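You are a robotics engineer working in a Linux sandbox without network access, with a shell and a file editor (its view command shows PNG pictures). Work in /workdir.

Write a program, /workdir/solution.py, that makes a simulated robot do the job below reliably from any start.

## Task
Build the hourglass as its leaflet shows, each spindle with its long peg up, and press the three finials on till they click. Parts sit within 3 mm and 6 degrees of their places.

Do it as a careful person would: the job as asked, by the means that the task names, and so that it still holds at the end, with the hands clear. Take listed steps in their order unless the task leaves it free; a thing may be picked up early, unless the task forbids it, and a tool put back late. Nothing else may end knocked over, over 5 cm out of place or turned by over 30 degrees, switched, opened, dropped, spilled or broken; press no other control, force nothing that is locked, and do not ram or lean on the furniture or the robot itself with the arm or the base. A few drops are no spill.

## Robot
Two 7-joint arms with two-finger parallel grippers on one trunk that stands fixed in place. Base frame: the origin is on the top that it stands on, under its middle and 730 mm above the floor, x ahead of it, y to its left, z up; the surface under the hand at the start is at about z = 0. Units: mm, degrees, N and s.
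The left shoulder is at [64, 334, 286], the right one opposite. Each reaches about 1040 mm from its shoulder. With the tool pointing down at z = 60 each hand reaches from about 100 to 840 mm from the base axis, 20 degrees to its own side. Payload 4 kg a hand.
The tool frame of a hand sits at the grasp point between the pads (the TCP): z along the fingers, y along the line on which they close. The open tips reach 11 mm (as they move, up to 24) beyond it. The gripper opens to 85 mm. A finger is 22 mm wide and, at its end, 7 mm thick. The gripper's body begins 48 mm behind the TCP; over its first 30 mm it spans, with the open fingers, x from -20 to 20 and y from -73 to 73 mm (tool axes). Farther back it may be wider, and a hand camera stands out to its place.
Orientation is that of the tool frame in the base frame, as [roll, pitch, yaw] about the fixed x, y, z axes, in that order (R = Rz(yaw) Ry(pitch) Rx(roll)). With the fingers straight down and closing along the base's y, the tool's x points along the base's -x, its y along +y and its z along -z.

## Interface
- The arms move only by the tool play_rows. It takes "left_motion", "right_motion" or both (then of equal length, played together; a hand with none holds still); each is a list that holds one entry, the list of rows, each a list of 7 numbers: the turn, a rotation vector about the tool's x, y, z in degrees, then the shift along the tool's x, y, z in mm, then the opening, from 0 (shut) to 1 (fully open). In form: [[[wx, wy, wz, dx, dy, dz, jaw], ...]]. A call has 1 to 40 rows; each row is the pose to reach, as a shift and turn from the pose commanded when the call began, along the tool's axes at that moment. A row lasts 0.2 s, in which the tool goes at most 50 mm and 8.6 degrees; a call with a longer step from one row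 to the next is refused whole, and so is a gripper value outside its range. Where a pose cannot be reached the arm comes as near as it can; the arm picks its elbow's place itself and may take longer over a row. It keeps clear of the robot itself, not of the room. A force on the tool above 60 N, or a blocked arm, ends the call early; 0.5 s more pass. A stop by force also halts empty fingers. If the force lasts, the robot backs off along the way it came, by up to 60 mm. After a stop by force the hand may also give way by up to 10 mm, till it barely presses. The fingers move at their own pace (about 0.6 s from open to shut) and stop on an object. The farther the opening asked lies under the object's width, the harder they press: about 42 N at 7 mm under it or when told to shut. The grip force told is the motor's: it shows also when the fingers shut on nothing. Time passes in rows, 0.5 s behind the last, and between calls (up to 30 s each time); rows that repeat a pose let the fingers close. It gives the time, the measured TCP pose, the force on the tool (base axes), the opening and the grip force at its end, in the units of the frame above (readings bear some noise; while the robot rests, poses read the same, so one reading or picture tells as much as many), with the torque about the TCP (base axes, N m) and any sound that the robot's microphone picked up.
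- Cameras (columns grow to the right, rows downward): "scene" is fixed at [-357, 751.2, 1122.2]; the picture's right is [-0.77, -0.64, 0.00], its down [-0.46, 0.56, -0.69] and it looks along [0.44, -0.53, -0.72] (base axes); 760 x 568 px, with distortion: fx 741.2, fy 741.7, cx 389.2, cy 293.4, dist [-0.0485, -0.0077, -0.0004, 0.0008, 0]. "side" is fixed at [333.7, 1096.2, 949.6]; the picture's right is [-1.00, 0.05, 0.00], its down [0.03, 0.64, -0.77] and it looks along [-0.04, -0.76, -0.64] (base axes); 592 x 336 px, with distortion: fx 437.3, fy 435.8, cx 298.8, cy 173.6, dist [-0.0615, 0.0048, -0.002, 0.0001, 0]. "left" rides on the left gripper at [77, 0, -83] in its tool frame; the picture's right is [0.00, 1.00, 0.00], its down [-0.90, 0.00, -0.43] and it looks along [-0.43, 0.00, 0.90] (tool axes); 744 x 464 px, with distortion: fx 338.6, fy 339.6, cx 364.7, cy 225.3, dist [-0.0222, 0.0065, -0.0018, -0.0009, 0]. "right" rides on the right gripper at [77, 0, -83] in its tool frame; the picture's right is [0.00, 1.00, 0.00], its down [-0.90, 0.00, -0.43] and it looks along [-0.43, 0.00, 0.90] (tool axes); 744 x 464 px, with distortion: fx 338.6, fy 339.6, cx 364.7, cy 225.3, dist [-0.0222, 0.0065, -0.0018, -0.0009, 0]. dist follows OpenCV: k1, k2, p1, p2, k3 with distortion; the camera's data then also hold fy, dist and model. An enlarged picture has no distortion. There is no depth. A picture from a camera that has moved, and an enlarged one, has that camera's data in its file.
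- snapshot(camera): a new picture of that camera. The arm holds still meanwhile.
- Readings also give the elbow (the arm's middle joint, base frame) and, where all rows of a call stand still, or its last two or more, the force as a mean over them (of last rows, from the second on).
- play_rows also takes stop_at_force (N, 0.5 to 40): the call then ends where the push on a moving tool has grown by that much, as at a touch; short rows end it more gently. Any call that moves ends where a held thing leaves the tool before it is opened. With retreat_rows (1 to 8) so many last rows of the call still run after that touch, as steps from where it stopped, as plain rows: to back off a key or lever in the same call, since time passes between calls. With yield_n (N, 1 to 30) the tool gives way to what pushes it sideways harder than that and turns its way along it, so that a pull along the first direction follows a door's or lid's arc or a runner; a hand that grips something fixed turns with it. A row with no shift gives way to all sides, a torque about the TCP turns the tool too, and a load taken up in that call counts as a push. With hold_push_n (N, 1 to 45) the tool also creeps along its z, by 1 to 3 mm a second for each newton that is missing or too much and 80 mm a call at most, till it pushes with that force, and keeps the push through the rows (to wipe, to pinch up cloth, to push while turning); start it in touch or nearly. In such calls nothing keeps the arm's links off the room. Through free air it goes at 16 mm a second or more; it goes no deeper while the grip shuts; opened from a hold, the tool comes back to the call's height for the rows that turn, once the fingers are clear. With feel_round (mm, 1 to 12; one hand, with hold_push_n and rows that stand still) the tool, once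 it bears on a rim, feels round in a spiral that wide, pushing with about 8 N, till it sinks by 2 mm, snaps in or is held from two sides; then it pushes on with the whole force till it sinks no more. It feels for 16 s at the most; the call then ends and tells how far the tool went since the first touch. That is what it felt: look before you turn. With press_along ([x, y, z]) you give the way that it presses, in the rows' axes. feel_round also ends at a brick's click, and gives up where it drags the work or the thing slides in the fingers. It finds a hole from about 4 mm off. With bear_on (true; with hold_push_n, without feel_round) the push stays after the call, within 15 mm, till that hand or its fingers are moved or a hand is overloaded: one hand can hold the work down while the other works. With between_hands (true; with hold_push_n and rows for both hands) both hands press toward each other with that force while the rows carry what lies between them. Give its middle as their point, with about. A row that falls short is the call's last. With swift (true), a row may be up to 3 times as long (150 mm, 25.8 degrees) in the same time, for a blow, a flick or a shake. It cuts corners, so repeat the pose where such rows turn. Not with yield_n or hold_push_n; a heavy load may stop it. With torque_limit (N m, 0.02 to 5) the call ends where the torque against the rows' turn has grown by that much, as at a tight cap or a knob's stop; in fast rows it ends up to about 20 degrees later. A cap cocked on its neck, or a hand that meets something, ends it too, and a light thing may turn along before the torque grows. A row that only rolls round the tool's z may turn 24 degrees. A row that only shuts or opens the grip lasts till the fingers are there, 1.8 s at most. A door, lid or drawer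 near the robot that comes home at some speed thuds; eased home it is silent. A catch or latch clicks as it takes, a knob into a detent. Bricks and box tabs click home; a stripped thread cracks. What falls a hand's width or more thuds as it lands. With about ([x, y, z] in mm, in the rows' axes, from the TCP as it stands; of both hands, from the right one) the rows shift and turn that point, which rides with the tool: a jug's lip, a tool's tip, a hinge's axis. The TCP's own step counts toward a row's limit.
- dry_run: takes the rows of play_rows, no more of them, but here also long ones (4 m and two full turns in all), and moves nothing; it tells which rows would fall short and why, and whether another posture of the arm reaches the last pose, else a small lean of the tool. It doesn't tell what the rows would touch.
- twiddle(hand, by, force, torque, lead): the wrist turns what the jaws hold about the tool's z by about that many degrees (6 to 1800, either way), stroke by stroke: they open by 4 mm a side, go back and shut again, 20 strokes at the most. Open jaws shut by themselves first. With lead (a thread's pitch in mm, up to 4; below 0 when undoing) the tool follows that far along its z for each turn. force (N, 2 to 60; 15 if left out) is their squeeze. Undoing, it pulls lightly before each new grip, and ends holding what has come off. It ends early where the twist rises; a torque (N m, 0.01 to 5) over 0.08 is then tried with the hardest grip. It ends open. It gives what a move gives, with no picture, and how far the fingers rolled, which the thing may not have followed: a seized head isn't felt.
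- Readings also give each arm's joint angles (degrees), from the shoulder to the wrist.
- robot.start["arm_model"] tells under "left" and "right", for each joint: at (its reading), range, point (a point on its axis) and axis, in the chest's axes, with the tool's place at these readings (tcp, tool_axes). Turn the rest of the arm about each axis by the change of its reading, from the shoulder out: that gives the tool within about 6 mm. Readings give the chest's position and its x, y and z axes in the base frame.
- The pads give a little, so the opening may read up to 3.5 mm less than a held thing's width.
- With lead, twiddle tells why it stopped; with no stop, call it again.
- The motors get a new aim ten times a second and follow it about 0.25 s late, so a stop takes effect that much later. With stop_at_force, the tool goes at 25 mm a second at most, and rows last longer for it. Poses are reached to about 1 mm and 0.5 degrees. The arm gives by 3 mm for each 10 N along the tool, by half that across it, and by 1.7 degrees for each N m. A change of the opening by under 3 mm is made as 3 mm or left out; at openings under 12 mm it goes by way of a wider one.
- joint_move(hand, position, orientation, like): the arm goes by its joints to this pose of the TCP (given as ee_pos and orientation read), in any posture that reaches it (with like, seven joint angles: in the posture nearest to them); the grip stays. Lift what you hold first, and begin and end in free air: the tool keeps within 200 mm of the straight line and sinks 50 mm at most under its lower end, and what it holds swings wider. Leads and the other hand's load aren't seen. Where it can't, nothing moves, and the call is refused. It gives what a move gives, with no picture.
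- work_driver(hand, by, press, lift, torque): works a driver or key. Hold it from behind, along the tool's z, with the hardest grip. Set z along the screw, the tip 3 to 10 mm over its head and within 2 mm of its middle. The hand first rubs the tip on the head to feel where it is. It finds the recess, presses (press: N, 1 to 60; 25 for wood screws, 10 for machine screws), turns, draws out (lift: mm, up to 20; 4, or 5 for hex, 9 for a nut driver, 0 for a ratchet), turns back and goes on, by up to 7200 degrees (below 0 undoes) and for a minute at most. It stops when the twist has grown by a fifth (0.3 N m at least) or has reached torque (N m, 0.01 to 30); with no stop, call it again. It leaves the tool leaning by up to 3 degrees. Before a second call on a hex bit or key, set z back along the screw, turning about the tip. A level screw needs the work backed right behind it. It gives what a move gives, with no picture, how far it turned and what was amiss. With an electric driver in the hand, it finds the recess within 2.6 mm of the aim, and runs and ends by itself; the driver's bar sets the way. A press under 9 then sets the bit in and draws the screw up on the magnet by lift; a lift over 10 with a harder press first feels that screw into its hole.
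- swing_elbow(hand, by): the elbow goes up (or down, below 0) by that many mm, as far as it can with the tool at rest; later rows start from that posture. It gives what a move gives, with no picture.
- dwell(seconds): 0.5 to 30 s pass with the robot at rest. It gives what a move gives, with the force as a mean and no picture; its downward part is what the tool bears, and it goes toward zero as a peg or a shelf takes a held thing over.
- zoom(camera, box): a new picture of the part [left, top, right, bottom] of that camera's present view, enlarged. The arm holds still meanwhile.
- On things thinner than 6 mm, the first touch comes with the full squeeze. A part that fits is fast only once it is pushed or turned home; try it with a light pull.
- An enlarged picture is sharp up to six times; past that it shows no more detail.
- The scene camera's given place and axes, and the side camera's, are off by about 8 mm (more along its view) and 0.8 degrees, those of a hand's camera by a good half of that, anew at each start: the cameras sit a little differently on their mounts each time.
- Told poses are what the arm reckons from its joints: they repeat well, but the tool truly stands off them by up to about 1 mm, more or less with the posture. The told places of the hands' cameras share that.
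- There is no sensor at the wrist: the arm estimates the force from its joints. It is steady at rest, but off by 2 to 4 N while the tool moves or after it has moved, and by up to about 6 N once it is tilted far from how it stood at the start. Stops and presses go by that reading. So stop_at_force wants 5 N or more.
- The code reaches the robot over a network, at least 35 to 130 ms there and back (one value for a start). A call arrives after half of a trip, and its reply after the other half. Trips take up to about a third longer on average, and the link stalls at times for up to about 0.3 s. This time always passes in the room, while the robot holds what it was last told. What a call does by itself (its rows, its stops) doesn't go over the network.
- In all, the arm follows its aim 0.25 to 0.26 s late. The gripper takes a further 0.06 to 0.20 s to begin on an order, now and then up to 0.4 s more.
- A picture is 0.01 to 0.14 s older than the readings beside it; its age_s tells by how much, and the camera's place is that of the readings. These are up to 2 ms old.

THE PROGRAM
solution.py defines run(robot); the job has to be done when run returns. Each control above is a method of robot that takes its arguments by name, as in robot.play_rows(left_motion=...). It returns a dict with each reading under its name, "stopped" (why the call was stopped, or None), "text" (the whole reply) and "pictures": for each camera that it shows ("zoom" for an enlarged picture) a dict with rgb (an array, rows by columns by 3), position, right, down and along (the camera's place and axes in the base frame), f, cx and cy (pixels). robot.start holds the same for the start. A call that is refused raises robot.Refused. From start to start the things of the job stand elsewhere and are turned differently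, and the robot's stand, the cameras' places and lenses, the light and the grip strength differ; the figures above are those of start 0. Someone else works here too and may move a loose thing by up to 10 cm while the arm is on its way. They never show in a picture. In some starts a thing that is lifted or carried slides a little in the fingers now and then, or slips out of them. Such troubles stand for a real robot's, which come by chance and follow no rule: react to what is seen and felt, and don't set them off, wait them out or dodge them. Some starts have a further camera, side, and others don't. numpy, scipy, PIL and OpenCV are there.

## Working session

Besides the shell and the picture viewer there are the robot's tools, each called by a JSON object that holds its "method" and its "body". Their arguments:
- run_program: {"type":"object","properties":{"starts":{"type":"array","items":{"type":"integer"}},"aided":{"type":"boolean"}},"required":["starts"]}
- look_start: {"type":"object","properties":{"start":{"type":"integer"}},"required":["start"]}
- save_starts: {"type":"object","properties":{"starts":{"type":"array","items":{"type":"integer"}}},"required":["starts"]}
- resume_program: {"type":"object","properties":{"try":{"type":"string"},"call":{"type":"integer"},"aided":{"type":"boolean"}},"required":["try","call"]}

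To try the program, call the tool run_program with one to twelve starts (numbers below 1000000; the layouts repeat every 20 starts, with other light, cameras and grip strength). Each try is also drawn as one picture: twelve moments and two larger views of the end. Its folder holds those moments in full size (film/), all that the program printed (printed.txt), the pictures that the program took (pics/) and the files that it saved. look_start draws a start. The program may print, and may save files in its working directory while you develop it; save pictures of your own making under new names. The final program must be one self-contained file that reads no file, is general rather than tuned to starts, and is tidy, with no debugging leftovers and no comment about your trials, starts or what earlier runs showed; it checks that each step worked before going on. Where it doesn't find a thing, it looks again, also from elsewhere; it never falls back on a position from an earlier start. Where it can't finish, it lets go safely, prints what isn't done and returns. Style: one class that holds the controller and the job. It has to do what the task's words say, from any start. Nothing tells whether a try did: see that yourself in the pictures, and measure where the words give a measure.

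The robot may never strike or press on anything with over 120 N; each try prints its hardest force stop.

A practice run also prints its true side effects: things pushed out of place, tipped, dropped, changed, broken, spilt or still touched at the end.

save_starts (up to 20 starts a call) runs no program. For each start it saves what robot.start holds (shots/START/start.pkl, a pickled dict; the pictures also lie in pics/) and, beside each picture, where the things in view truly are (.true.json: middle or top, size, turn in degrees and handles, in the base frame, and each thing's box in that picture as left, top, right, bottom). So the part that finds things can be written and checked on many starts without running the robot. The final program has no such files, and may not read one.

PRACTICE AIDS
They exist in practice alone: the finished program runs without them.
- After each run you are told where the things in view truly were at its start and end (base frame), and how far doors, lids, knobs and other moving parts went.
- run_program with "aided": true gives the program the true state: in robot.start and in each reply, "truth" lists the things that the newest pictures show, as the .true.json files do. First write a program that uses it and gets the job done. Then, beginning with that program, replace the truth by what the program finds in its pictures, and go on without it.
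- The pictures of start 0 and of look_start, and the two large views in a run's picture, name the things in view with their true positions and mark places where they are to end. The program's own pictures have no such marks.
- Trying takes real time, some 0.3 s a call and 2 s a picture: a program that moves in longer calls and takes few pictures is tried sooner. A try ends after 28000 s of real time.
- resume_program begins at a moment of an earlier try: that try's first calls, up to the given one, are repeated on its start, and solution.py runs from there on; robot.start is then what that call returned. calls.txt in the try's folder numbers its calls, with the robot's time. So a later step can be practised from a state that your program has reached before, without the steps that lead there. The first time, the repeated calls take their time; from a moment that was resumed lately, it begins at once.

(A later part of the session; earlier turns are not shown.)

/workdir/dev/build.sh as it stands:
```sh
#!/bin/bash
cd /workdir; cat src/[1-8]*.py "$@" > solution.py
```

```bash
cd /workdir && cat src/40_look.py
```

```text
    # ------------------------------------------------------------------------------------- looking

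    def view(self, hand, bodies=None, margin=12):
        """A new view from a hand's camera; given bodies (kind, pose), an enlarged one of them."""
        if bodies:
            wide, eye = self.robot.start['pictures'][hand], self.tool(hand) @ self.mount[hand]
            size = np.array(np.shape(wide['rgb'])[1::-1])
            points = np.concatenate([carry_over(pose, rings_of(kind)) for kind, pose in bodies])
            pixels = np.clip(project(SimpleNamespace(pose=eye, lens=lens_of(wide)), points), 0, size)
            spare = margin * wide['f'] / np.linalg.norm(points.mean(0) - eye[:3, 3])
            half = size / 2 * np.clip(((np.ptp(pixels, axis=0) + 2 * spare) / size).max(), 0.2, 0.99)
            middle = np.clip((pixels.min(0) + pixels.max(0)) / 2, half, size - half)
            box = np.r_[middle - half, middle + half].astype(int).tolist()
            view = view_of(self.call('zoom', camera=hand, box=box)['pictures']['zoom'])
        else:
            view = view_of(self.call('snapshot', camera=hand)['pictures'][hand])
        view.hand, view.pose, view.slack = hand, self.tool(hand) @ self.mount[hand], CAMERA_SLACK
        view.fingers = [finger for either in HANDS for finger in finger_blocks(self.tool(either), self.width(either))]
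        view.balls = [np.concatenate(column) for column in zip(*map(self.arm_now, HANDS))]
        view.blind = covered_by(view, *view.balls)
        return self.calibrated(view)

    def calibrated(self, view):
        if view.hand in self.correction:
            view = corrected(view, self.correction[view.hand])
            view.slack = CAMERA_SLACK / 1000
        return view

    def in_sight(self, eyes, target):
        """Whether nothing stands between each eye and the target."""
        ways = target + (eyes - target)[:, None] * np.linspace(0.15, 0.9, 30)[:, None]
        clear = np.ones(len(ways), bool)
        for solid in self.solids():
            if solid[0] not in ('table', 'unknown', 'wall'):
                clear &= distance_to_solid(ways, solid).min(1) > 5
        return clear & (self.clutter.query(ways, distance_upper_bound=20)[0].min(1) > 12 if self.clutter else True)

    def watch(self, target, distances, hands, steps=((0, 0, 0),), rolls=range(0, 360, 60), aside=0, earlier=()):
        """Brings a camera to look down at a target, away from earlier eyes, with room for some steps in its own axes."""
        ways = [turn([0, 0, bearing]) @ turn([0, lean, 0]) @ UP for lean in (10, 25, 42) for bearing in range(0, 360, 45)]
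        eyes = np.array([target + way * distance for way in ways for distance in distances])
        costs = np.array([angle_between(way, UP) / 2 for way in ways for _ in distances])
        costs += 100 * ~self.in_sight(eyes, target) + sum(60 * (np.linalg.norm(eyes - eye, axis=1) < 200) for eye in earlier)
        cameras = [pose_of(eye, axes_from(target - eye, [1, 0, 0]) @ turn([0, 0, roll]) @ turn([-10, aside, 0]))
                   for eye in eyes for roll in rolls]
        plans = [self.plan(hand, [[camera @ pose_of(step) @ np.linalg.inv(self.mount[hand]) for step in steps]
                                  for camera in cameras], JAW_SPAN, costs=np.repeat(costs, len(rolls)), least=10)
                 for hand in hands if not self.load[hand]]
        for plan in sorted(filter(None, plans), key=lambda plan: plan.cost + 40 * self.in_the_way(plan)):
            with contextlib.suppress(RuntimeError):
                self.travel(plan)
                self.slide(plan.hand, opening=JAW_SPAN)
                return plan
        return None

    def scan(self, target, distances, hands=HANDS, earlier=()):
        """Three views of a target from places close together, or none if no camera gets there."""
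        plan = self.watch(target, distances, hands, ((45, 0, 0), (0, 0, 0), (0, 45, 0)), earlier=earlier)
        if not plan:
            return []
        views = [self.view(plan.hand)]
        for pose in plan.poses[1:]:
            self.slide(plan.hand, pose, wait=1)
            views.append(self.view(plan.hand))
        return views

    def recognise(self, views, wanted, slack, near=None):
        """The fits of wanted parts to the views, the best first. slack: how far they may be off a rest, up and in tilt."""
        fits, tried = [], []
        for overlap, kind, pose in sightings(views[0], wanted):
            centre = centre_of(kind, pose)
            if near is not None and np.linalg.norm(centre - near) > 140 or self.behind_clutter(views[0], centre):
                continue
            rivals = [rival for rival in tried if np.linalg.norm(centre_of(*rival[:2]) - centre) < 30]
            if len(rivals) > 7 or any(overlap < earlier - 0.15 or other == kind and abs(place[2, 3] - pose[2, 3]) < 1
                                      and angle_between(place[:3, 2], pose[:3, 2]) < 25 for other, place, earlier in rivals):
                continue
            tried.append((kind, pose, overlap))
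            if kind in DISCS:
                pose = turned_to_holes(views[0], kind, pose)
            fits.append(fit_part(views, kind, pose, (4, 4, *slack, slack[1], 5), self.screens(centre)))
        return sorted((fit for fit in fits if fit.evidence > 0), key=lambda fit: -fit.evidence)

    def screens(self, centre):
        """The built parts that may hide what stands at a place."""
        bodies = [(part.kind, part.pose) for part in self.built()]
        return bodies if len(bodies) > 1 and np.linalg.norm(self.foot().pose[:3, 3] - centre) < 300 else []

    def behind_clutter(self, view, centre):
        """Whether clutter covers a place, so that what seems to stand there is a picture on a leaflet."""
        ways = np.linspace([centre, centre], [view.pose[:3, 3], centre + 300 * UP], 60).reshape(-1, 3)
        return bool(self.clutter) and self.clutter.query(ways[ways[:, 2] > 2 * centre[2] + 22])[0].min(initial=99) < 9

    def note_parts(self, scans, wanted, slack):
        """Enters the missing parts that some scans show."""
        fits = [fit for views in scans for turned in (views, views[::-1]) for fit in self.recognise(turned, wanted, slack)]
        for fit in sorted(fits, key=lambda fit: -fit.evidence):
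            if fit.kind in self.missing() and not any(overlapping(fit, part) for part in self.parts):
                self.note(fit.kind, at_rest(fit.kind, fit.pose))

    # ---------------------------------------------------------------------- finding room and parts

    def fence_in(self):
        """Until the walls are seen, the arms keep within the room that they take up now, high over the table."""
        centres, radii = (np.concatenate(column) for column in zip(*map(self.arm_now, HANDS)))
        self.room = [block('unknown', [-2000, -2000, 0], [2000, 2000, 280])]
        for heading in range(-120, 121, 15):
            reach = (centres @ turn([0, 0, heading])[:, 0] + radii).max()
            self.room.append(block('wall', [reach + 25, -3000, 0], [4000, 3000, 2000], spin(heading)))
        for hand in HANDS:
            tool = self.tool(hand)
            self.slide(hand, shifted(tool, np.r_[-60 * unit(tool[:2, 3]), 20]), opening=JAW_SPAN)
            self.rise(hand, max(330 - tool[2, 3], 0))

    def map_room(self, views):
        """Adds what a scan shows to the cloud of things round about, and finds the walls in it."""
        points = 10 * np.unique(np.round(stereo_points(views[1], views[::2]) / 10), axis=0)
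        centres, radii = views[1].balls
        keep = (np.linalg.norm(points[:, None] - centres, axis=2) - radii).min(1, initial=99) > 30
        for solid in self.trunk():
            keep &= distance_to_solid(points, solid) > 50
        self.cloud = np.unique(np.r_[self.cloud, points[keep & (points[:, 2] > -20)]], axis=0)
        walls = walls_among(self.cloud) if len(self.cloud) > 200 else []
        if any(seen for _, _, seen in walls):
            self.room = [solid for solid in self.room if solid[0] == 'unknown']
            for heading, distance, _ in walls:
                self.room += [block('wall', [distance - 5, -3000, 0], [4000, 3000, 2000], spin(heading)),
                              block('wall', [distance - SILL[0], -3000, SILL[1]], [4000, 3000, SILL[2]], spin(heading))]
        self.sort_cloud()

    def sort_cloud(self):
        """What stands tall in the cloud, other than the parts, is clutter to keep clear of."""
        for part in self.parts:
            for bulk in BULK[part.kind]:
                self.cloud = self.cloud[distance_to_solid(self.cloud, cylinder('', part.pose, *bulk)) > 32]
        tall = self.cloud[self.cloud[:, 2] > 40]
        if len(tall) > 20:
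            self.clutter = cKDTree(tall[cKDTree(tall).query_ball_point(tall, 30, return_length=True) > 12])

    def unexplored(self, scans):
        """A spot next to clutter that no scan has shown, if there is one."""
        spots = self.clutter.data if self.clutter else np.zeros((0, 3))
        for solid in self.room:
            if solid[0] == 'wall':
                spots = spots[distance_to_solid(spots, solid) > 40]
        spots = np.concatenate([spots + step for step in 80 * np.r_[np.eye(3), -np.eye(3)[:2]]])
        spots = spots[(spots[:, 2] < 330) & (np.linalg.norm(spots, axis=1) < 950)]
        for views in scans:
            spots = spots[~np.all([shows(view, spots) for view in views], 0)]
        return spots[cKDTree(spots).query_ball_point(spots, 150, return_length=True).argmax()] if len(spots) > 60 else None

    def stations(self, scans):
        """Places to scan, with the hands to do it: below each hand, round the table, then what is left to see."""
        for hand in HANDS:
            yield self.tool(hand)[:3, 3] * [1, 1, 0] + [80, 0, 0], [hand]
        for number, (x, y) in enumerate(STATIONS):
            if number < 5 or self.missing():
                yield np.array([x, y, 0.0]), HANDS
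        for _ in range(4):
            if (spot := self.unexplored(scans)) is not None:
                yield spot, HANDS

    def survey(self):
        """Looks over the whole table from high up, calibrates the cameras, and reads the parts' places anew."""
        self.fence_in()
        usual, scans = {kind: rests[:1] for kind, rests in RESTS.items()}, []
        for target, hands in self.stations(scans):
            if views := self.scan(target, (480, 580, 680), hands):
                scans.append(views)
                self.map_room(views)
                self.note_parts([views], {kind: usual[kind] for kind in self.missing()}, (0.5, 0.1))
        self.room = [solid for solid in self.room if solid[0] != 'unknown']
        self.sort_cloud()
        for hand in HANDS:
            self.calibrate(hand)
        self.parts, self.cradle = [], []
        self.note_parts([list(map(self.calibrated, views)) for views in scans], usual, (0.5, 0.1))
        self.sort_cloud()

    def calibrate(self, hand):
        """Finds how a camera differs from what is told of it, from views of one part all round."""
        home, fits = [330, self.arms[hand].shoulder[1] / 2, 0], []
        dislike = {'foot': 0, 'top': 0, 'spindle': 250, 'seat': 300, 'finial': 400, 'glass': 600}
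        for part in sorted(self.parts, key=lambda part: np.linalg.norm(part.pose[:3, 3] - home) + dislike[part.kind]):
            views = []
            for roll, distance, aside in ((0, 170, 20), (90, 290, -25), (180, 170, -20), (270, 290, 25)):
                if self.watch(centre_of(part.kind, part.pose), (distance, distance + 50), [hand],
                              rolls=(roll - 20, roll, roll + 20), aside=aside):
                    views.append(self.view(hand, [(part.kind, part.pose)], 25))
            if len(views) > 2:
                fits += [fit_camera(views, *body) for body in look_alikes(part.kind, part.pose)]
            if any(fit.share > 0.7 for fit in fits) or len(fits) > 5:
                break
        if not any(fit.share > 0.55 for fit in fits):
            raise RuntimeError(f'the {hand} camera cannot be calibrated')
        self.correction[hand] = max(fits, key=lambda fit: fit.share).correction

    def lookouts(self, near):
        """Scans of a place from two sides, then round about it, then over the whole table."""
        for hand in HANDS:
            self.park(hand)
        near, eyes = near * [1, 1, 0], []
        around = [near + 200 * turn([0, 0, angle])[:, 0] for angle in (0, 180, 60, 240, 120, 300)]
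        for number, target in enumerate([near, near, *around, near] + [np.array([x, y, 0.0]) for x, y in STATIONS]):
            if views := self.scan(target, (330, 400, 470) if number < 9 else (450, 550), earlier=eyes):
                eyes.append(views[0].pose[:3, 3])
                yield views

    def search(self, kind, place):
        """Finds a missing part, however it lies. It may also have fallen into its place."""
        for views in self.lookouts(self.last_seen.pop(kind, np.array([330.0, 0, 0]))):
            floors = [0, CRADLE_FLOOR] + [part.place[2, 3] + BULK[part.kind][0][2] for part in self.built() if part.kind in DISCS]
            self.note_parts([views], {kind: [(floor + height, tilt) for floor in floors for height, tilt in RESTS[kind]]}, (4, 6))
            if kind in self.missing() and self.foot() and self.in_place(views, kind, place):
                self.note(kind, self.foot().pose @ place).place = place
            if kind not in self.missing():
                return self.sort_cloud()
        self.vain_searches += 1
        raise RuntimeError(f'a {kind} is nowhere to be seen')

    def find_assembly(self):
        """Finds the foot, with all that is built on it, after it has been moved."""
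        disc = max((part for part in self.built() if part.kind in DISCS), key=lambda part: part.place[2, 3])
        bodies = [(part.kind, part.place) for part in self.built()]
        for views in self.lookouts(disc.pose[:3, 3]):
            poses = [fit.pose @ spin(angle) @ np.linalg.inv(disc.place) for angle in (0, 120, 240)
                     for fit in self.recognise(views, {disc.kind: [(disc.place[2, 3], 0)]}, (0.5, 0.1))]
            fits = [fit_bodies(views, bodies, pose, (2, 2, 0.5, 0.1, 0.1, 2)) for pose in poses]
            if fits and (fit := max(fits, key=lambda fit: fit.share)).share > 0.55:
                return self.move_assembly(at_rest('foot', fit.pose))
        self.vain_searches += 1
        raise RuntimeError('the foot is nowhere to be seen')

    # ------------------------------------------------------------------------- measuring close by

    def measure_part(self, hand, part):
        """Measures a loose part below a hand. One that isn't there is struck off."""
        views, centre = [self.view(hand)], centre_of(part.kind, part.pose)
        rest = part.pose[2, 3], angle_between(part.pose[:3, 2], UP)
        fits = self.recognise(views, {part.kind: [rest]}, (0.3, 0.3), centre)
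        fits.append(fit_part(views, part.kind, part.pose, (3, 3, 0.3, 0.3, 0.3, 3), self.screens(centre)))
        fits = [fit for fit in fits if fit.evidence > 0
                and not any(overlapping(fit, other) for other in self.parts if other is not part)]
        if not fits:
            self.strike_off(part)
            raise RuntimeError(f'the {part.kind} is not where it was')
        fit = max(fits, key=lambda fit: fit.share - np.linalg.norm(centre_of(part.kind, fit.pose) - centre) / 1000)
        part.pose = aligned(part.kind, at_rest(part.kind, fit.pose), part.pose)

    def measure_load(self, hand):
        """Measures how a part sits between the fingers: it may have slid or swung."""
        load = self.load[hand]
        views = [self.view(hand, [(load.kind, self.tool(hand) @ load.pose)], 15)]
        tool = self.tool(hand)
        pads = tool @ pose_of([0, 0, tip_reach(GRIP[load.kind][0]) - GRIP[load.kind][2]])
        slack = (1.5, 0.6, 2.5, 0.5, 3, 1 if load.kind == 'top' else 1e-3)

        def best_of(sags, swings, reaches):
            poses = [shifted(nudge(pads, [0, 0, 0, 0, swing, 0]) @ tool @ load.pose, -UP * sag) for sag in sags for swing in swings]
            fits = (fit_part(views, load.kind, pose, slack, reach=reach, frame=pads) for pose in poses for reach in reaches)
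            return max(fits, key=lambda fit: fit.evidence)

        fit = best_of([0], (0, 5, -5), (1.2, 3))
        if fit.share < GOOD_SHARE[load.kind]:
            slid = best_of((0, -5, 5, 10, 18), (0, 10, -10, 20, -20, 32, -32, 45, -45), [3])
            fit = slid if slid.share > fit.share + 0.03 else fit
        if fit.evidence > 0:
            load.pose = np.linalg.inv(tool) @ fit.pose

    def fit_hosts(self, views, kind, others):
        """The fit of the parts that take a part of this kind. others: further bodies that may hide them."""
        hosts = [(part.kind, part.place) for part in self.built() if part.kind in HOSTS[kind] and part.kind != 'glass']
        others = others + [(part.kind, part.pose) for part in self.built() if part.kind not in HOSTS[kind]]
        return fit_bodies(views, hosts, at_rest('foot', self.foot().pose), (3, 3, 0.5, 0.1, 0.1, 3), others)

    def measure_assembly(self, hand):
        """Measures where the hosts of the held part stand."""
        load = self.load[hand]
        views = [self.view(hand, [(part.kind, part.pose) for part in self.built() if part.kind in HOSTS[load.kind]])]
        fit = self.fit_hosts(views, load.kind, [(load.kind, self.tool(hand) @ load.pose)])
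        if fit.share > 0.5:
            self.move_assembly(fit.pose)
        elif not self.foot_confirmed:
            self.find_assembly()
            self.foot_confirmed = True
            raise RuntimeError('the foot had to be looked for')
        self.foot_confirmed = False

    def in_place(self, views, kind, place):
        """Whether the views show a part of this kind in its place."""
        hosts = self.fit_hosts(views, kind, [(kind, self.foot().pose @ place)])
        others = [(part.kind, hosts.pose @ part.place) for part in self.built()]
        fit = fit_part(views, kind, hosts.pose @ place, (0.5, 0.5, 3, 2, 2, 1 if kind == 'top' else 1e-3), others, 2)
        off = centre_of(kind, fit.pose) - centre_of(kind, hosts.pose @ place)
        return fit.evidence > 0 and np.linalg.norm(off) < 3 and angle_between(fit.pose[:3, 2], UP) < 5
```

```bash
cd /workdir && cat src/50_job.py src/90_run.py
```

```text
    # ------------------------------------------------------------------------------------ handling

    def take_plan(self, hand, part, grasp):
        """The best way to come down on a part with a grasp, turned about the part's axis."""
        width, upright = GRIP[part.kind][0], abs(part.pose[2, 2]) > 0.95
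        pose = part.pose if upright or part.kind == 'top' else aligned(part.kind, part.pose, pose_of(rotation=turn([0, -90, 0])))
        floor = carry_over(pose, rings_of(part.kind))[:, 2].min() + 1.5
        tools = [pose @ spin(angle) @ grasp for angle in range(0, 360, 120 if part.kind == 'top' else 15)]
        tools = [shifted(tool, UP * max(floor - lowest_tip(tool, width), 0)) for tool in tools
                 if angle_between(tool[:3, 2], -UP) < 56 and abs(tool[2, 1]) < 0.3]
        costs = np.array([angle_between(tool[:3, 2], -UP) + 100 * abs(tool[2, 1]) for tool in tools])
        for missed in part.misses:
            costs += [3 * max(60 - np.linalg.norm(gap_between(missed, tool)[1]), 0) for tool in tools]
        strokes = [[shifted(tool, UP * height) for height in (75, 25, 0)] for tool in tools]
        touch = ['table', 'cradle', part.name] + [other.name for other in self.built() if other.kind in DISCS and floor > 10]
        return self.plan(hand, strokes, width + 18, touch=touch, costs=costs)

    def put_plan(self, hand, load, place):
        """The best way to bring a held part to its place: a look from above, down into it, and away."""
        grasp, depth = np.linalg.inv(load.pose), DEPTH[load.kind]
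        width, _, _, lowest = GRIP[load.kind]
        if angle_between(grasp[:3, 2], -UP) > 55 or lowest_tip(grasp, width) < lowest - 1.5:
            return None
        target, outward = self.foot().pose @ place, self.foot().pose[:3, :3] @ place[:3, 3] * [1, 1, 0] / HOLE_CIRCLE
        tools = [target @ spin(angle) @ grasp for angle in range(0, 360, 120 if load.kind == 'top' else 15)]
        tools = [tool for tool in tools if abs(tool[:3, 1] @ outward) < 0.75]
        strokes = []
        for tool in tools:
            aside = 25 * outward if load.kind == 'spindle' else -tool[:3, 0] * [1, 1, 0] * {'top': 45, 'finial': 15}.get(load.kind, 0)
            strokes.append([shifted(tool, step) for step in (aside + UP * (depth + 25), UP * (depth + 5), 0, UP * 75)])
        costs = np.array([angle_between(tool[:3, 2], -UP) + 15 * (1 - tool[:3, 0] @ outward) for tool in tools])
        if load.kind == 'spindle' and strokes:
            eyes = np.array([(stroke[0] @ self.mount[hand])[:3, 3] for stroke in strokes])
            marks = [carry_over(self.foot().pose @ spin(angle), [58, 0, FOOT_FACE]) for angle in range(0, 360, 45)]
            costs += 120 * np.mean([~self.in_sight(eyes, mark) for mark in marks], 0)
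        touch = [part.name for part in self.built() if part.kind in HOSTS[load.kind]]
        return self.plan(hand, strokes, width + 12, load, touch, costs)

    def holding(self, part, grasp):
        return SimpleNamespace(part=part, kind=part.kind, pose=np.linalg.inv(grasp))

    def best_grasp(self, hand, part, place):
        """The grasp with which a hand would best put a spindle in its place, and the cost; or None."""
        plans = (self.put_plan(hand, self.holding(part, grasp_on(part.kind, tilt)), place) for tilt in TILTS[:7])
        return next(filter(None, plans), None)

    def fetch(self, kind, place):
        """Picks up a part with the hand and the grasp that lead best to its place."""
        parts = [part for part in self.parts if part.kind == kind and part.place is None]
        if not parts or kind in self.last_seen:
            return self.search(kind, place)
        offers = []
        for tilt in (90, -90) if kind == 'spindle' else TILTS + (90, -90, 134, -134, 180):
            if offers and min(offers)[0] < 3 * abs(tilt) + 60:
                break
            for hand, angle in itertools.product(HANDS, range(0, 120, 15) if kind == 'top' else [0]):
                grasp = spin(angle) @ grasp_on(kind, tilt)
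                plans = [(plan, part) for part in parts if (plan := self.take_plan(hand, part, grasp))]
                if plans:
                    plan, part = min(plans, key=lambda offer: offer[0].cost)
                    onward = (self.best_grasp(OTHER[hand], part, place) if kind == 'spindle'
                              else self.put_plan(hand, self.holding(part, grasp), place))
                    offers.append((plan.cost + (onward.cost if onward else 300 + 3 * abs(tilt)), len(offers), plan, part))
        if not offers:
            raise RuntimeError(f'neither hand can get at the {kind}')
        self.take(*min(offers)[2:])

    def take(self, plan, part):
        hand, grasp = plan.hand, np.linalg.inv(part.pose) @ plan.poses[-1]
        self.travel(plan)
        self.slide(hand, opening=plan.opening)
        self.measure_part(hand, part)
        goal = part.pose @ grasp
        self.as_planned(goal, plan.poses[-1])
        self.slide(hand, shifted(goal, UP * 75))
        if self.lower(hand, goal, 25) > 12 or not self.grip(hand, part):
            part.misses.append(goal)
            self.slide(hand, opening=plan.opening)
            self.rise(hand, 75)
            raise RuntimeError(f'the {hand} hand has missed the {part.kind}')
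        self.rise(hand, 55)

    def as_planned(self, goal, planned):
        """Insists that a measured goal lies so near to the planned one that the plan still holds."""
        shift, twist = gap_between(planned, goal)
        if np.linalg.norm(shift) > 10 or np.linalg.norm(twist) > 8:
            raise RuntimeError('things have shifted since the move was planned')

    def grip(self, hand, part):
        """Shuts the fingers on a part, and tells whether they have it."""
        self.slide(hand, opening=0, wait=3)
        if abs(self.width(hand) - GRIP[part.kind][0]) > 4:
            return False
        pose = np.linalg.inv(self.tool(hand)) @ part.pose
        across = centre_of(part.kind, pose)[1] if part.kind != 'spindle' else pose[1, 3]
        self.load[hand] = SimpleNamespace(part=part, kind=part.kind, pose=shifted(pose, [0, -across, 0]))
        return True

    def let_go(self, hand, opening):
        """Eases off, opens the fingers and leaves the part where it is."""
        load, self.load[hand] = self.load[hand], None
        load.part.pose = self.tool(hand) @ load.pose
        if (push := self.state[hand + '_ft_force'][2]) > 5:
            self.rise(hand, 0.3 * (push - 2))
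        self.slide(hand, opening=opening, wait=2)

    def meetings(self, giver, grasp):
        """Pairs of plans by which both hands meet on a spindle, low over the table."""
        taker, load = OTHER[giver], self.load[giver]
        side, foot = np.sign(self.arms[taker].shoulder[1]), self.foot().pose[:3, 3]
        spots = [np.array(spot, float) for spot in itertools.product((250, 330, 410), range(-240, 241, 120), (130, 230, 330))]
        for spot in sorted(spots, key=lambda spot: 3 * spot[2] + abs(spot[1]) + abs(spot[0] - 350) + np.linalg.norm(spot - foot) / 2):
            for axis in ([0, side, 1], [0, side, 1.7], [-0.7, side, 1.3], [0.7, side, 1.3]):
                poses = [pose_of(spot, axes_from(axis, UP)) @ spin(angle) for angle in range(0, 360, 30)]
                tools = [[tool] for pose in poses if (tool := pose @ np.linalg.inv(load.pose))[2, 2] < -0.3]
                if giving := self.plan(giver, tools, 0, load, least=25):
                    pose = giving.poses[0] @ load.pose
                    across = giving.poses[0][:3, 2]
                    strokes = [[shifted(pose_of(pose[:3, 3], axes_from(pose[:3, 2], np.cross(across, pose[:3, 2]) * way)) @ grasp,
                                        pose[:3, 2] * back) for back in (70, 35, 0)] for way in (1, -1)]
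                    centres, radii, _ = self.balls(giver, giving.track, 40, None)
                    if taking := self.plan(taker, strokes, 40, other=(centres[0], radii), least=5):
                        yield giving, taking

    def hand_over(self, giver, place):
        """Passes a spindle to the other hand, which takes it from its upper end. Tells whether that is possible."""
        taker, load = OTHER[giver], self.load[giver]
        onward = self.best_grasp(taker, load.part, place)
        if not onward or abs(load.pose[2, 2]) > 0.6:
            return False
        pairs = list(itertools.islice(self.meetings(giver, np.linalg.inv(onward.load.pose)), 6))
        if not pairs:
            return False
        giving, taking = min(pairs, key=lambda pair: pair[0].cost + pair[1].cost)
        grasp = np.linalg.inv(giving.poses[0] @ load.pose) @ taking.poses[-1]
        self.travel(giving)
        self.travel(taking, make_room=False)
        self.slide(taker, opening=40)
        self.measure_load(giver)
        load.part.pose = self.tool(giver) @ load.pose
        goal = load.part.pose @ grasp
        self.as_planned(goal, taking.poses[-1])
        before = shifted(goal, load.part.pose[:3, 2] * 55)
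        self.slide(taker, before)
        if self.slide(taker, goal, pace=5, stop_at_force=10)['stopped'] or not self.grip(taker, load.part):
            self.slide(taker, opening=40)
            self.slide(taker, before, pace=15)
            raise RuntimeError(f'the {taker} hand has missed the spindle')
        self.load[giver] = None
        self.slide(giver, opening=40, wait=2)
        self.slide(giver, self.tool(giver) @ pose_of([0, 0, -70]), pace=20)
        return True

    def set_down(self, hand):
        """Sets a held part on a free spot between the arms, upright if it can, so that it may be taken anew."""
        load = self.load[hand]
        spots = np.array(list(itertools.product(range(220, 461, 60), range(-240, 241, 60), [40])), float)
        free = np.min([distance_to_solid(spots, solid) for solid in self.solids()[1:] if solid[0] != 'wall'], 0)
        free = np.minimum(free, self.clutter.query(spots)[0]) if self.clutter else free
        dislike = np.linalg.norm(spots - [330, 0, 40], axis=1) / 8 + np.maximum(140 - free, 0)
        rests, targets, costs = RESTS[load.kind][load.kind == 'spindle':], [], []
        for spot, cost in zip(spots[np.argsort(dislike)[:8]], np.sort(dislike)):
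            for (height, tilt), heading in itertools.product(rests, range(0, 360, 30)):
                for roll in range(0, 360, 180) if tilt == 90 else [0]:
                    rest = pose_of(UP * height, turn([0, 0, heading]) @ turn([0, tilt, 0]))
                    tool = aligned_grasp(rest, roll, load)
                    if angle_between(tool[:3, 2], -UP) < 66:
                        targets.append(shifted(tool, (spot - centre_of(load.kind, rest)) * [1, 1, 0]))
                        costs.append(cost + 2 * tilt + 30 * rest[0, 2])
        plan = self.plan(hand, [[shifted(tool, UP * height) for height in (40, 0, 75)] for tool in targets],
                         GRIP[load.kind][0] + 16, load, ['table'], np.array(costs))
        if not plan:
            raise RuntimeError(f'there is no spot to set the {load.kind} on')
        target = plan.poses[1] @ load.pose
        self.travel(plan)
        self.measure_load(hand)
        goal = target @ np.linalg.inv(load.pose)
        self.as_planned(goal, plan.poses[1])
        self.lower(hand, goal, 15, 4)
        self.let_go(hand, plan.opening)
        load.part.pose = target
        self.rise(hand, 75)

    # ------------------------------------------------------------------------------------ building

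    def insert(self, plan, place):
        """Lowers a held part into its place, lets go of it and looks whether it sits there."""
        hand, load, part = plan.hand, plan.load, plan.load.part
        turned_place = np.linalg.inv(self.foot().pose) @ plan.poses[2] @ load.pose
        self.travel(plan)
        self.slide(hand)
        self.measure_load(hand)
        self.measure_assembly(hand)
        goal, depth = self.foot().pose @ turned_place @ np.linalg.inv(load.pose), DEPTH[load.kind]
        self.as_planned(goal, plan.poses[2])
        clicks, enough = self.clicks, min(depth / 2, 4.5)
        if self.lower(hand, goal, depth + 5, 6) > enough and self.clicks == clicks:
            self.bear_down(hand, 10, feel_round=3)
            if self.tool(hand)[2, 3] - goal[2, 3] > enough and self.clicks == clicks:
                self.slide(hand, shifted(goal, UP * (depth + 25)), pace=10)
                raise RuntimeError(f'the {load.kind} does not go in')
        if load.kind == 'finial':
            self.press(hand, clicks, (15, 25))
        self.let_go(hand, plan.opening)
        self.rise(hand, 75)
        part.clicked = load.kind == 'finial' and self.clicks > clicks
        if not part.clicked and not self.in_place([self.view(hand, [(load.kind, part.pose)], 45)], load.kind, place):
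            self.strike_off(part)
            raise RuntimeError(f'the {load.kind} is not seen in its place')
        part.place, part.pose = place, self.foot().pose @ place

    def press(self, hand, clicks, pushes):
        """Presses down on one spot, harder and harder, till more than so many clicks have been heard."""
        spot = self.tool(hand)
        for push in pushes:
            if self.clicks == clicks:
                self.bear_down(hand, push, shifted(spot, UP * (self.tool(hand)[2, 3] - spot[2, 3])))

    def press_home(self, part):
        """Presses a finial that sits on its peg with the tips of the shut fingers."""
        tips = [pose_of(part.pose[:3, 3] + UP * BULK['finial'][0][2]) @ spin(angle) @ pose_of(rotation=turn([180, tilt, 0]))
                for angle in range(0, 360, 30) for tilt in (0, 10, -10)]
        strokes = [[shifted(tip @ pose_of([0, 0, -tip_reach(0)]), UP * height) for height in (45, 0)] for tip in tips]
        plans = [self.plan(hand, strokes, 0, touch=[part.name], costs=np.tile([0, 30, 30], 12)) for hand in HANDS]
        if not any(plans):
            raise RuntimeError('neither hand can get at the finial')
        plan, clicks = min(filter(None, plans), key=lambda plan: plan.cost), self.clicks
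        self.travel(plan)
        self.slide(plan.hand, opening=0, wait=2)
        self.lower(plan.hand, plan.poses[1], 15, 5)
        self.press(plan.hand, clicks, (15, 25, 35, 45))
        self.rise(plan.hand, 60)
        part.clicked = self.clicks > clicks
        if not part.clicked:
            raise RuntimeError('the finial does not click')

    def advance(self, kind, place):
        """Does the next thing that a step of the leaflet needs."""
        hand = next((hand for hand in HANDS if self.load[hand]), None)
        if not self.foot():
            self.search('foot', np.eye(4))
        elif not hand:
            self.fetch(kind, place)
        elif plan := self.put_plan(hand, self.load[hand], place):
            self.insert(plan, place)
        elif kind != 'spindle' or not self.hand_over(hand, place):
            self.set_down(hand)

    def persist(self, attempts, done, action, *arguments):
        """Repeats an action, whatever setbacks it meets, till something is done. Tells whether it is."""
        for _ in range(attempts):
            if done():
                break
            try:
                action(*arguments)
            except (RuntimeError, self.robot.Refused) as setback:
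                print(f'Setback: {setback}.')
        return done()

    def build(self):
        self.survey()
        for kind, place in LEAFLET:
            self.persist(ATTEMPTS, lambda: self.part_at(place) or self.vain_searches > 2, self.advance, kind, place)
            if not (part := self.part_at(place)):
                return
            if kind == 'finial':
                self.persist(3, lambda: part.clicked, self.press_home, part)

    def undone(self):
        return [kind for kind, place in LEAFLET
                if not (part := self.part_at(place)) or kind == 'finial' and not part.clicked]

    def finish(self):
        """Sets down what is still held, takes the hands away and tells how the job stands."""
        for hand in HANDS:
            self.persist(5, lambda: not self.load[hand], self.set_down, hand)
            self.persist(3, lambda: self.tool(hand)[2, 3] > 350, self.park, hand)
        print('Not done: ' + ', '.join(self.undone()) + '.' if self.undone() else 'The hourglass is built.')


def run(robot):
    builder = HourglassBuilder(robot)
    try:
        builder.build()
    except (RuntimeError, robot.Refused) as trouble:
        print(f'Giving up: {trouble}.')
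    finally:
        builder.finish()
```

```bash
cd /workdir && cat src/20_vision.py src/22_fit.py; cat dev/harness.py dev/job1.py
```

```text
# ------------------------------------------------------------------------------------------ pictures

def camera_pose(picture):
    axes = np.array([picture['right'], picture['down'], picture['along']]).T
    return pose_of(picture['position'], Rotation.from_matrix(axes).as_matrix())


def lens_of(picture):
    return np.array([[picture['f'], 0, picture['cx']], [0, picture.get('fy', picture['f']), picture['cy']], [0, 0, 1]])


def view_of(picture):
    """A picture without distortion, as warmth (red over blue), rosiness (both over green) and lightness."""
    lens, rgb = lens_of(picture), np.asarray(picture['rgb'], np.float32)
    maps = cv2.initUndistortRectifyMap(lens, np.array(picture.get('dist', [0.0] * 5)), None, lens, rgb.shape[1::-1], 5)
    logs = np.log(np.maximum(cv2.remap(rgb, *maps, cv2.INTER_CUBIC, borderMode=cv2.BORDER_REPLICATE), 0) + 6)
    shades = logs @ np.array([[1, 1, 1 / 3], [0, -2, 1 / 3], [-1, 1, 1 / 3]], np.float32)
    return SimpleNamespace(lens=lens, pose=camera_pose(picture), shades=shades)


def project(view, points):
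    seen = (points - view.pose[:3, 3]) @ view.pose[:3, :3] @ view.lens.T
    return seen[..., :2] / np.maximum(seen[..., 2:], 1)


def rays(view, pixels):
    """Directions in the base frame, one unit deep each."""
    return np.concatenate([pixels, np.ones_like(pixels[..., :1])], -1) @ (view.pose[:3, :3] @ np.linalg.inv(view.lens)).T


def on_level(view, pixels, height):
    along = rays(view, pixels)
    return view.pose[:3, 3] + along * (height - view.pose[2, 3]) / np.minimum(along[..., 2:], -1e-3)


def in_picture(view, pixels):
    return ((pixels > 2) & (pixels < np.array(view.shades.shape[1::-1]) - 3)).all(-1)


def shows(view, points):
    """Whether a view takes in each point, clear of the robot."""
    pixels = project(view, points)
    inside = in_picture(view, pixels)
    inside[inside] = ~view.blind[tuple(pixels[inside].astype(int).T[::-1])]
    return inside


def covered_by(view, centres, radii):
    """The pixels that these balls hide."""
    height, width = view.shades.shape[:2]
    along = unit(rays(view, np.dstack(np.meshgrid(np.arange(1.5, width, 4), np.arange(1.5, height, 4)))))
    ranges = np.linalg.norm(centres - view.pose[:3, 3], axis=1)
    out = ranges > radii + 10
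    covered = along @ (centres[out] - view.pose[:3, 3]).T > np.sqrt(ranges[out] ** 2 - radii[out] ** 2)
    return cv2.resize(covered.any(2).astype(np.uint8), (width, height), interpolation=cv2.INTER_NEAREST) > 0


def stereo_points(view, others):
    """The points of the room that a view and some others from nearby places agree on."""
    def texture(view):
        light = cv2.GaussianBlur(view.shades[..., 2], (0, 0), 1)
        return (light - cv2.GaussianBlur(light, (0, 0), 5)) * ~view.blind

    def pooled(values):
        return cv2.GaussianBlur(values, (0, 0), 3)

    fixed, nearness = texture(view)[::2, ::2], np.linspace(1 / 1400, 1 / 140, 90)
    power, scores = pooled(fixed ** 2), np.zeros((len(nearness), *fixed.shape), np.float32)
    for other in others:
        moving, step = texture(other), np.linalg.inv(other.pose) @ view.pose
        for score, value in zip(scores, nearness):
            warp = other.lens @ (step[:3, :3] + np.outer(step[:3, 3], [0, 0, value])) @ np.linalg.inv(view.lens)
            warped = cv2.warpPerspective(moving, warp * [2, 2, 1], fixed.shape[::-1],
                                         flags=cv2.INTER_LINEAR | cv2.WARP_INVERSE_MAP)
            score += pooled(fixed * warped) / np.sqrt(power * pooled(warped ** 2) + 1e-12) / len(others)
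    peak = scores.argmax(0).clip(1, len(nearness) - 2)
    before, best, after = (np.take_along_axis(scores, peak[None] + side, 0)[0] for side in (-1, 0, 1))
    rival = np.where(np.abs(np.arange(len(nearness))[:, None, None] - peak) > 3, scores, -1).max(0)
    sure = (best > 0.72) & (1 - rival > 2 * (1 - best) + 0.05) & ~view.blind[::2, ::2]
    levels = np.where(sure, 16 * (peak + summit(before, best, after)), 0).astype(np.int16)
    rows, columns = np.nonzero(cv2.filterSpeckles(levels, 0, 80, 12)[0])
    depths = 1 / np.interp(levels[rows, columns] / 16, np.arange(len(nearness)), nearness)
    return view.pose[:3, 3] + rays(view, 2.0 * np.c_[columns, rows]) * depths[:, None]


def summit(before, here, after):
    """Where a parabola through three neighbouring values peaks."""
    return np.clip((before - after) / (2 * (before + after - 2 * here) - 1e-9), -1, 1)


def walls_among(points):
    """Heading and distance of the room's walls, and whether each was seen or only lies beyond all that was."""
    cells = 10 * np.unique(np.round(points[(points[:, 2] > 60) & (points[:, 2] < 380), :2] / 10), axis=0)

    def wall(heading):
        counts, edges = np.histogram(cells @ turn([0, 0, heading])[:2, 0], np.arange(300, 1500, 5))
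        beyond = np.r_[np.cumsum(counts[::-1])[::-1][7:], np.zeros(7)]
        scores = np.convolve(counts, np.ones(4), 'same') - np.minimum(beyond, 0.25 * beyond + 30)
        return scores.max(), edges[scores.argmax()]

    main = max(range(-100, 101), key=lambda heading: wall(heading)[0])
    low, walls = np.unique(np.round(points[points[:, 2] < 380, :2], -1), axis=0), []
    for heading in range(main - 180, main + 181, 90):
        if abs(heading) < 125:
            score, distance = wall(heading)
            seen = np.quantile(low @ turn([0, 0, heading])[:2, 0], 0.97)
            walls.append((heading, distance, True) if score > 50 and distance > seen - 60 else (heading, seen + 200, False))
    return walls


def against_table(view):
    """The shades of a view less those of the table round about."""
    gain, zero = np.array([100, 100, 40], np.float32), np.array([128, 128, 0], np.float32)
    coarse = np.clip(view.shades * gain + zero, 0, 255).astype(np.uint8)
    coarse[view.blind] = np.median(coarse[~view.blind], 0)
    window = int(min(40 * view.lens[0, 0] / view.pose[2, 3], 60)) * 2 + 1
    table = cv2.resize(cv2.medianBlur(coarse[::4, ::4], window), view.blind.shape[::-1])
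    return (cv2.GaussianBlur(view.shades, (0, 0), 1) - (table - zero) / gain) * ~view.blind[..., None]


def blobs_in(view):
    """Patches that stand out from the table: the convex outline and the shade of each."""
    shades = against_table(view)
    warmth, rose = shades[..., 0], cv2.GaussianBlur(shades[..., 1], (0, 0), 1.5)
    for mask in (warmth > 0.12, warmth > 0.22, warmth > 0.4, warmth > 0.65, rose > 0.05, rose < -0.05,
                 warmth < -0.08, warmth < -0.2):
        mask = cv2.morphologyEx(mask.astype(np.uint8), cv2.MORPH_OPEN, np.ones((3, 3)))
        count, labels, boxes, _ = cv2.connectedComponentsWithStats(mask)
        for label, (left, top, width, height, area) in enumerate(boxes[1:], 1):
            if area > 30:
                rows, columns = np.nonzero(labels[top:top + height, left:left + width] == label) + np.array([[top], [left]])
                outline = cv2.convexHull(np.c_[columns, rows].astype(np.float32))[:, 0]
                if area > 0.4 * cv2.contourArea(outline) > 0:
                    yield outline, np.median(shades[rows, columns], 0)


def outline_of(view, kind, pose):
    """The convex outline of what is opaque of a part."""
    return cv2.convexHull(project(view, carry_over(pose, rings_of(OPAQUE.get(kind, kind)))).astype(np.float32))[:, 0]


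def middle_of(outline):
    moments = cv2.moments(outline)
    return np.array([moments['m10'], moments['m01']]) / max(moments['m00'], 1e-6)


def sightings(view, wanted):
    """The poses in which parts would look like the blobs of a view: overlap, kind, pose, best first.

    wanted: for each kind, the rests to try.
    """
    found = []
    for outline, shade in blobs_in(view):
        middle, area = middle_of(outline), cv2.contourArea(outline)
        for kind, rests in wanted.items():
            if not ((shade > SHADES[kind][0]) & (shade < SHADES[kind][1])).all():
                continue
            for height, tilt in rests:
                flat = on_level(view, outline, height)[:, :2]
                lengthwise = np.linalg.svd(flat - flat.mean(0))[2][0]
                turns = [0, 180] if kind == 'spindle' else range(0, 360, 15) if 10 < tilt < 170 else [0]
                for angle in np.degrees(np.arctan2(lengthwise[1], lengthwise[0])) + np.array(turns):
                    pose = pose_of(on_level(view, middle, height), turn([0, 0, angle]) @ turn([0, tilt, 0]))
                    for _ in range(3):
                        expected = outline_of(view, kind, pose)
                        pose[:3, 3] = on_level(view, project(view, pose[:3, 3]) + middle - middle_of(expected), height)
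                        if not 0.3 < cv2.contourArea(expected) / area < 3:
                            break
                    else:
                        common = cv2.intersectConvexConvex(expected, outline)[0]
                        found.append((common / (area + cv2.contourArea(expected) - common), kind, pose))
    return sorted((sighting for sighting in found if sighting[0] > 0.6), key=lambda sighting: -sighting[0])


def turned_to_holes(view, kind, pose):
    """A disc's pose, turned so that its holes lie on the darkest spots."""
    angles = np.arange(0, 360, 1.5)
    spots = [[HOLE_CIRCLE + x, y, FOOT_FACE if kind == 'foot' else TOP_FACE] for x in (-2, 0, 2) for y in (-2, 0, 2)]
    pixels = project(view, np.array([carry_over(pose @ spin(angle), spots) for angle in angles])).astype(np.float32)
    light = cv2.remap(view.shades[..., 2], pixels, None, cv2.INTER_LINEAR, borderMode=cv2.BORDER_REPLICATE).mean(1)
    light -= (np.roll(light, 9) + np.roll(light, -9)) / 2
    return pose @ spin(angles[light.reshape(3, -1).sum(0).argmin()])


def visible_edges(view, bodies, screens):
    """The edges of bodies (kind, pose) that neither they nor the screens hide."""
    eye = view.pose[:3, 3]
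    shapes = [(shape, pose @ place) for kind, pose in bodies for shape, place in [(kind, np.eye(4))] + DETAILS.get(kind, [])]
    points, across, outward = (np.concatenate(column) for column in zip(*(edges_of(*shape, eye) for shape in shapes)))
    ways = (points + 0.4 * outward)[:, None] + unit(eye - points)[:, None] * (0.08 * np.arange(3, 50)[:, None] ** 2)
    shown = in_picture(view, project(view, points))
    for kind, pose in bodies + screens:
        shown[shown] = ~within(OPAQUE.get(kind, kind), pose, ways[shown]).any(1)
    for _, pose, size in view.fingers:
        start, ends = ((place - pose[:3, 3]) @ pose[:3, :3] for place in (eye, points))
        shares = (np.array([[[-1]], [[1]]]) * size[:3] - start) / (ends - start + 1e-9)
        shown &= shares.min(0).max(1) > np.minimum(shares.max(0).min(1), 1)
    return points[shown], across[shown]


def nearest_steps(view, points, across, reach):
    """How far across each edge the picture shows a step in shade, and how well that step suits."""
    pixel = np.linalg.norm(points - view.pose[:3, 3], axis=1).mean() / view.lens[0, 0]
    blur = max(pixel, reach / 3, 0.2)
    reach = max(reach, pixel)
    offsets = np.arange(-(count := int(5 * reach / blur) + 6), count + 1) * blur / 2
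    along = np.cross(across, unit(points - view.pose[:3, 3]))
    lines = points[:, None] + across[:, None] * offsets[:, None]
    shades = cv2.blur(view.shades, (size := 2 * int(0.5 * blur / pixel + 0.4) + 1, size))
    samples = sum(cv2.remap(shades, project(view, lines + side * along[:, None]).astype(np.float32), None,
                            cv2.INTER_LINEAR, borderMode=cv2.BORDER_REPLICATE) for side in (-0.5, 0, 0.5)) / 3
    slope = np.linalg.norm(gaussian_filter1d(samples, 1.5, axis=1, order=1) * [6, 6, 4], axis=2)
    before, here, after = slope[:, :-2], slope[:, 1:-1], slope[:, 2:]
    places = offsets[1:-1] + blur / 2 * summit(before, here, after)
    faint = 0.04 + 2 * np.quantile(slope, 0.3)
    suits = (here >= before) * (here > after) * here ** 2 / (here ** 2 + faint ** 2) * np.exp(-(places / reach) ** 2 / 2)
    best = (suits * here ** 0.5).argmax(1)[:, None]
    return np.take_along_axis(places, best, 1)[:, 0], np.take_along_axis(suits, best, 1)[:, 0]


def nudge(frame, twist):
    """The move of a shift and a turn that are given in a frame."""
    return frame @ pose_of(twist[:3], turn(twist[3:])) @ np.linalg.inv(frame)


def leverage(frame, points, across):
    """How far points go across their edges for each shift along, and each turn about, the axes of a frame."""
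    return np.c_[across @ frame[:3, :3], np.radians(np.cross(points - frame[:3, 3], across)) @ frame[:3, :3]]


def corrected(view, change):
    """A view with its camera shifted and turned on its mount, and its focal length stretched."""
    lens = view.lens @ np.diag([1 + change[6], 1 + change[6], 1])
    return SimpleNamespace(**vars(view) | {'pose': view.pose @ nudge(np.eye(4), change[:6]), 'lens': lens})


def fit_bodies(views, bodies, pose, slack, screens=(), reach=3.0, frame=None):
    """Moves bodies (kind, place within the pose) as one till their edges lie on those of the views.

    slack: how far they may shift along, and turn about, the axes of the frame (the base's axes at the first body's
    centre, if none is given). The views tell the same of their camera.
    Gives the new pose, the camera's correction, and the count and the share of the edges that were found.
    """
    frame = pose_of(centre_of(bodies[0][0], pose @ bodies[0][1])) if frame is None else frame
    change, spread = np.zeros(13), np.r_[slack, views[0].slack]
    for reach in np.r_[np.geomspace(reach, 0.5, 5), 0.5, 0.5]:
        moved, effects, misses, weights = nudge(frame, change[:6]) @ pose, [], [], []
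        for view in (corrected(view, change[6:]) for view in views):
            points, across = visible_edges(view, [(kind, moved @ place) for kind, place in bodies], list(screens))
            if len(points) < 15:
                return SimpleNamespace(pose=pose, correction=np.zeros(7), count=0, share=0.0)
            stretch = ((points - view.pose[:3, 3]) @ view.pose[:3, :2] * (across @ view.pose[:3, :2])).sum(1)
            effects.append(np.c_[leverage(frame, points, across), -leverage(view.pose, points, across), stretch])
            for column, values in zip((misses, weights), nearest_steps(view, points, across, reach)):
                column.append(values)
        effects, misses, weights = np.concatenate(effects) * spread, np.concatenate(misses), np.concatenate(weights)
        weighted = effects.T * weights / reach ** 2
        change += spread * np.linalg.solve(weighted @ effects + np.eye(13), weighted @ misses - change / spread)
    return SimpleNamespace(pose=nudge(frame, change[:6]) @ pose, correction=change[6:], count=len(weights), share=weights.mean())


def fit_part(views, kind, pose, *arguments, **options):
    """The fit of one part, with the evidence that it is there: above zero, it is."""
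    fit = fit_bodies(views, [(kind, np.eye(4))], pose, *arguments, **options)
    fit.kind, fit.evidence = kind, (fit.share - LEAST_SHARE[kind]) * fit.count / len(views)
    return fit


def fit_camera(views, kind, pose):
    """The fit of a camera's correction to views of a part that rests on the table."""
    correction = np.zeros(7)
    for reach in (9, 4, 2):
        moved = [corrected(view, correction) for view in views]
        pose = turned_to_holes(moved[0], kind, pose) if kind in DISCS and reach < 9 else pose
        fit = fit_part(moved, kind, at_rest(kind, pose), (8, 8, 0.02, 0.02, 0.02, 4), reach=reach)
        pose, correction = fit.pose, correction + fit.correction
    fit.correction = correction
    return fit


import pickle,time,sys,traceback
np.set_printoptions(precision=2,suppress=True,linewidth=170)
KIND={'hourglass foot':'foot','cork seat':'seat','sand glass':'glass','knobbed hourglass top':'top','turned spindle':'spindle','acorn finial':'finial'}
MID={'foot':11,'seat':7,'glass':72,'top':16,'spindle':7.5,'finial':12.5}
class Logged(HourglassBuilder):
    n=0; verbose=True
    def __init__(self,robot):
        super().__init__(robot); self.meta=[]; self.tag=''; self.real={}; self.moves=[]
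    def call(self,control,**a):
        h=a.get('hand') or ('left' if 'left_motion' in a else 'right' if 'right_motion' in a else None); t=time.time(); q0=h and self.posture(h); w0=h and self.width(h)
        try: return super().call(control,**a)
        except self.robot.Refused as e:
            print('   REFUSED',control,str(e)[:150]); h=None; self.n-=1; raise
        finally:
            self.n+=1; S=self.state; self.real[control]=self.real.get(control,0)+time.time()-t
            if h:
                self.n+=0; self.moves.append((self.n,control,h,q0,self.posture(h),max(w0,self.width(h)),S['t']))
                extra=[l[:110] for l in S['text'].split('\n') if not l.startswith(('t:','left_','right_','chest','truth','head pan','force stops so','stops so')) and 'joints allow' not in l]
                print(f"  #{self.n} {control[:1]}{h[0]} t{S['t']:.0f}",*S[h+'_ee_pos'],'F',*S[h+'_ft_force'],'w',S[h+'_width'],f'({time.time()-t:.0f}s)',*extra)
    def view(self,hand,*a,**k):
        v=super().view(hand,*a,**k); v.n=self.n
        self.meta.append(dict(n=self.n,tag=self.tag,hand=hand,pose=v.pose,lens=v.lens,slack=v.slack,tool=self.tool(hand),fingers=v.fingers,balls=v.balls,truth=self.state.get('truth'),parts=[(p.kind,p.pose.copy(),p.place is not None) for p in self.parts],load=self.load[hand] and (self.load[hand].part.kind,self.load[hand].pose.copy())))
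        return v
    def true_off(self,kind,pose):
        self.known=getattr(self,'known',{})
        ts=[t for t in self.state.get('truth') or [] if KIND.get(t['name'])==kind]
        if not ts: return 'untold'
        c=carry_over(pose,[0,0,MID[kind]]); t=min(ts,key=lambda t:np.linalg.norm(t['centre']-c)); s=f"off {np.round(c-t['centre'],1)}"
        if kind in('foot','top'): s+=f" yaw {(yaw_of(pose)-t['yaw']-90+60)%120-60:.1f}"
        if kind=='spindle' and abs(pose[2,2])<.5: s+=f" yaw {(np.degrees(np.arctan2(pose[1,2],pose[0,2]))-t['yaw']-90+180)%360-180:.1f}"
        return s+f" tilt {angle_between(pose[:3,2],UP):.1f}/{t['tilt']}"
def logged_run(cls,robot):
    t=time.time(); out=sys.stdout; sys.stdout=open('log.txt','w',buffering=1); d=cls(robot)
    try: m=d.job()
    except Exception as e: traceback.print_exc(file=sys.stdout); m=repr(e)
    pickle.dump(d.meta,open('meta.pkl','wb')); pickle.dump(dict(moves=d.moves,arms=d.arms,room=d.room,cloud=d.cloud,clutter=d.clutter and d.clutter.data),open('moves.pkl','wb')); print({k:round(v) for k,v in d.real.items()})
    sys.stdout.close(); sys.stdout=out; print(m,'real',round(time.time()-t),'cpu',round(time.process_time()))


def _wrap(name):
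    def f(self,*a,**k):
        desc=' '.join(x if isinstance(x,str) else getattr(x,'name',None) or getattr(x,'hand','') for x in a if not isinstance(x,(list,np.ndarray,dict,tuple)))
        print(f'> {name} {desc}'); old,self.tag=self.tag,name; t=time.process_time()
        try: return getattr(super(Dev,self),name)(*a,**k)
        finally: self.tag=old
    return f
_fit_part=fit_part; LAST=[]
def fit_part(*a,**k):
    f=_fit_part(*a,**k); LAST.append(f); return f
_fit_camera=fit_camera
def fit_camera(*a):
    f=_fit_camera(*a); print('   camera',f.kind,f'{f.share:.2f}',f.correction*[1,1,1,1,1,1,100]); return f
class Dev(Logged):
    for _n in 'calibrate search find_assembly fetch take hand_over set_down insert press_home park'.split(): locals()[_n]=_wrap(_n)
    def note(self,kind,pose):
        p=super().note(kind,pose); print('   noted',p.name,centre_of(kind,pose),self.true_off(kind,pose)); return p
    def measure_part(self,hand,part):
        old=part.pose; del LAST[:]
        try: super().measure_part(hand,part)
        finally: print('   PART',part.kind,'shares',*[f'{f.share:.2f}' for f in LAST],'moved',part.pose[:3,3]-old[:3,3],self.true_off(part.kind,part.pose))
    def measure_load(self,hand):
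        L=self.load[hand]; old=L.pose; del LAST[:]
        super().measure_load(hand)
        print('   LOAD',L.kind,f'share {max(f.share for f in LAST[:6]):.2f} best {max(f.share for f in LAST):.2f} n {LAST[0].count}','moved',centre_of(L.kind,L.pose)-centre_of(L.kind,old),f'{angle_between(L.pose[:3,2],old[:3,2]):.1f}',self.true_off(L.kind,self.tool(hand)@L.pose))
    def fit_hosts(self,views,kind,others):
        old=self.foot().pose; f=super().fit_hosts(views,kind,others)
        print('   HOSTS',kind,f'share {f.share:.2f} n {f.count}','moved',f.pose[:3,3]-old[:3,3],f'{yaw_of(f.pose)-yaw_of(old):.1f}',self.true_off('foot',f.pose)); return f
    def in_place(self,views,kind,place):
        r=super().in_place(views,kind,place); f=LAST[-1]
        print('   PLACED',kind,r,f'share {f.share:.2f} n {f.count} tilt {angle_between(f.pose[:3,2],UP):.1f}',self.true_off(kind,f.pose)); return r
    def lower(self,hand,goal,*a):
        r=super().lower(hand,goal,*a); print('   lowered, left',self.tool(hand)[:3,3]-goal[:3,3]); return r
    def job(self):
        try: self.build()
        finally: self.finish()
        undone=self.undone()
        return f"undone {undone} sim {self.state['t']:.0f} calls {self.n} setbacks {open('log.txt').read().count('Setback')}"
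def run(robot): logged_run(Dev,robot)
```

```bash
cd /workdir && dev/build.sh dev/harness.py dev/job1.py && python -c "import solution" && cp solution.py dev/sol_013.py
```

```text
(no output)
```

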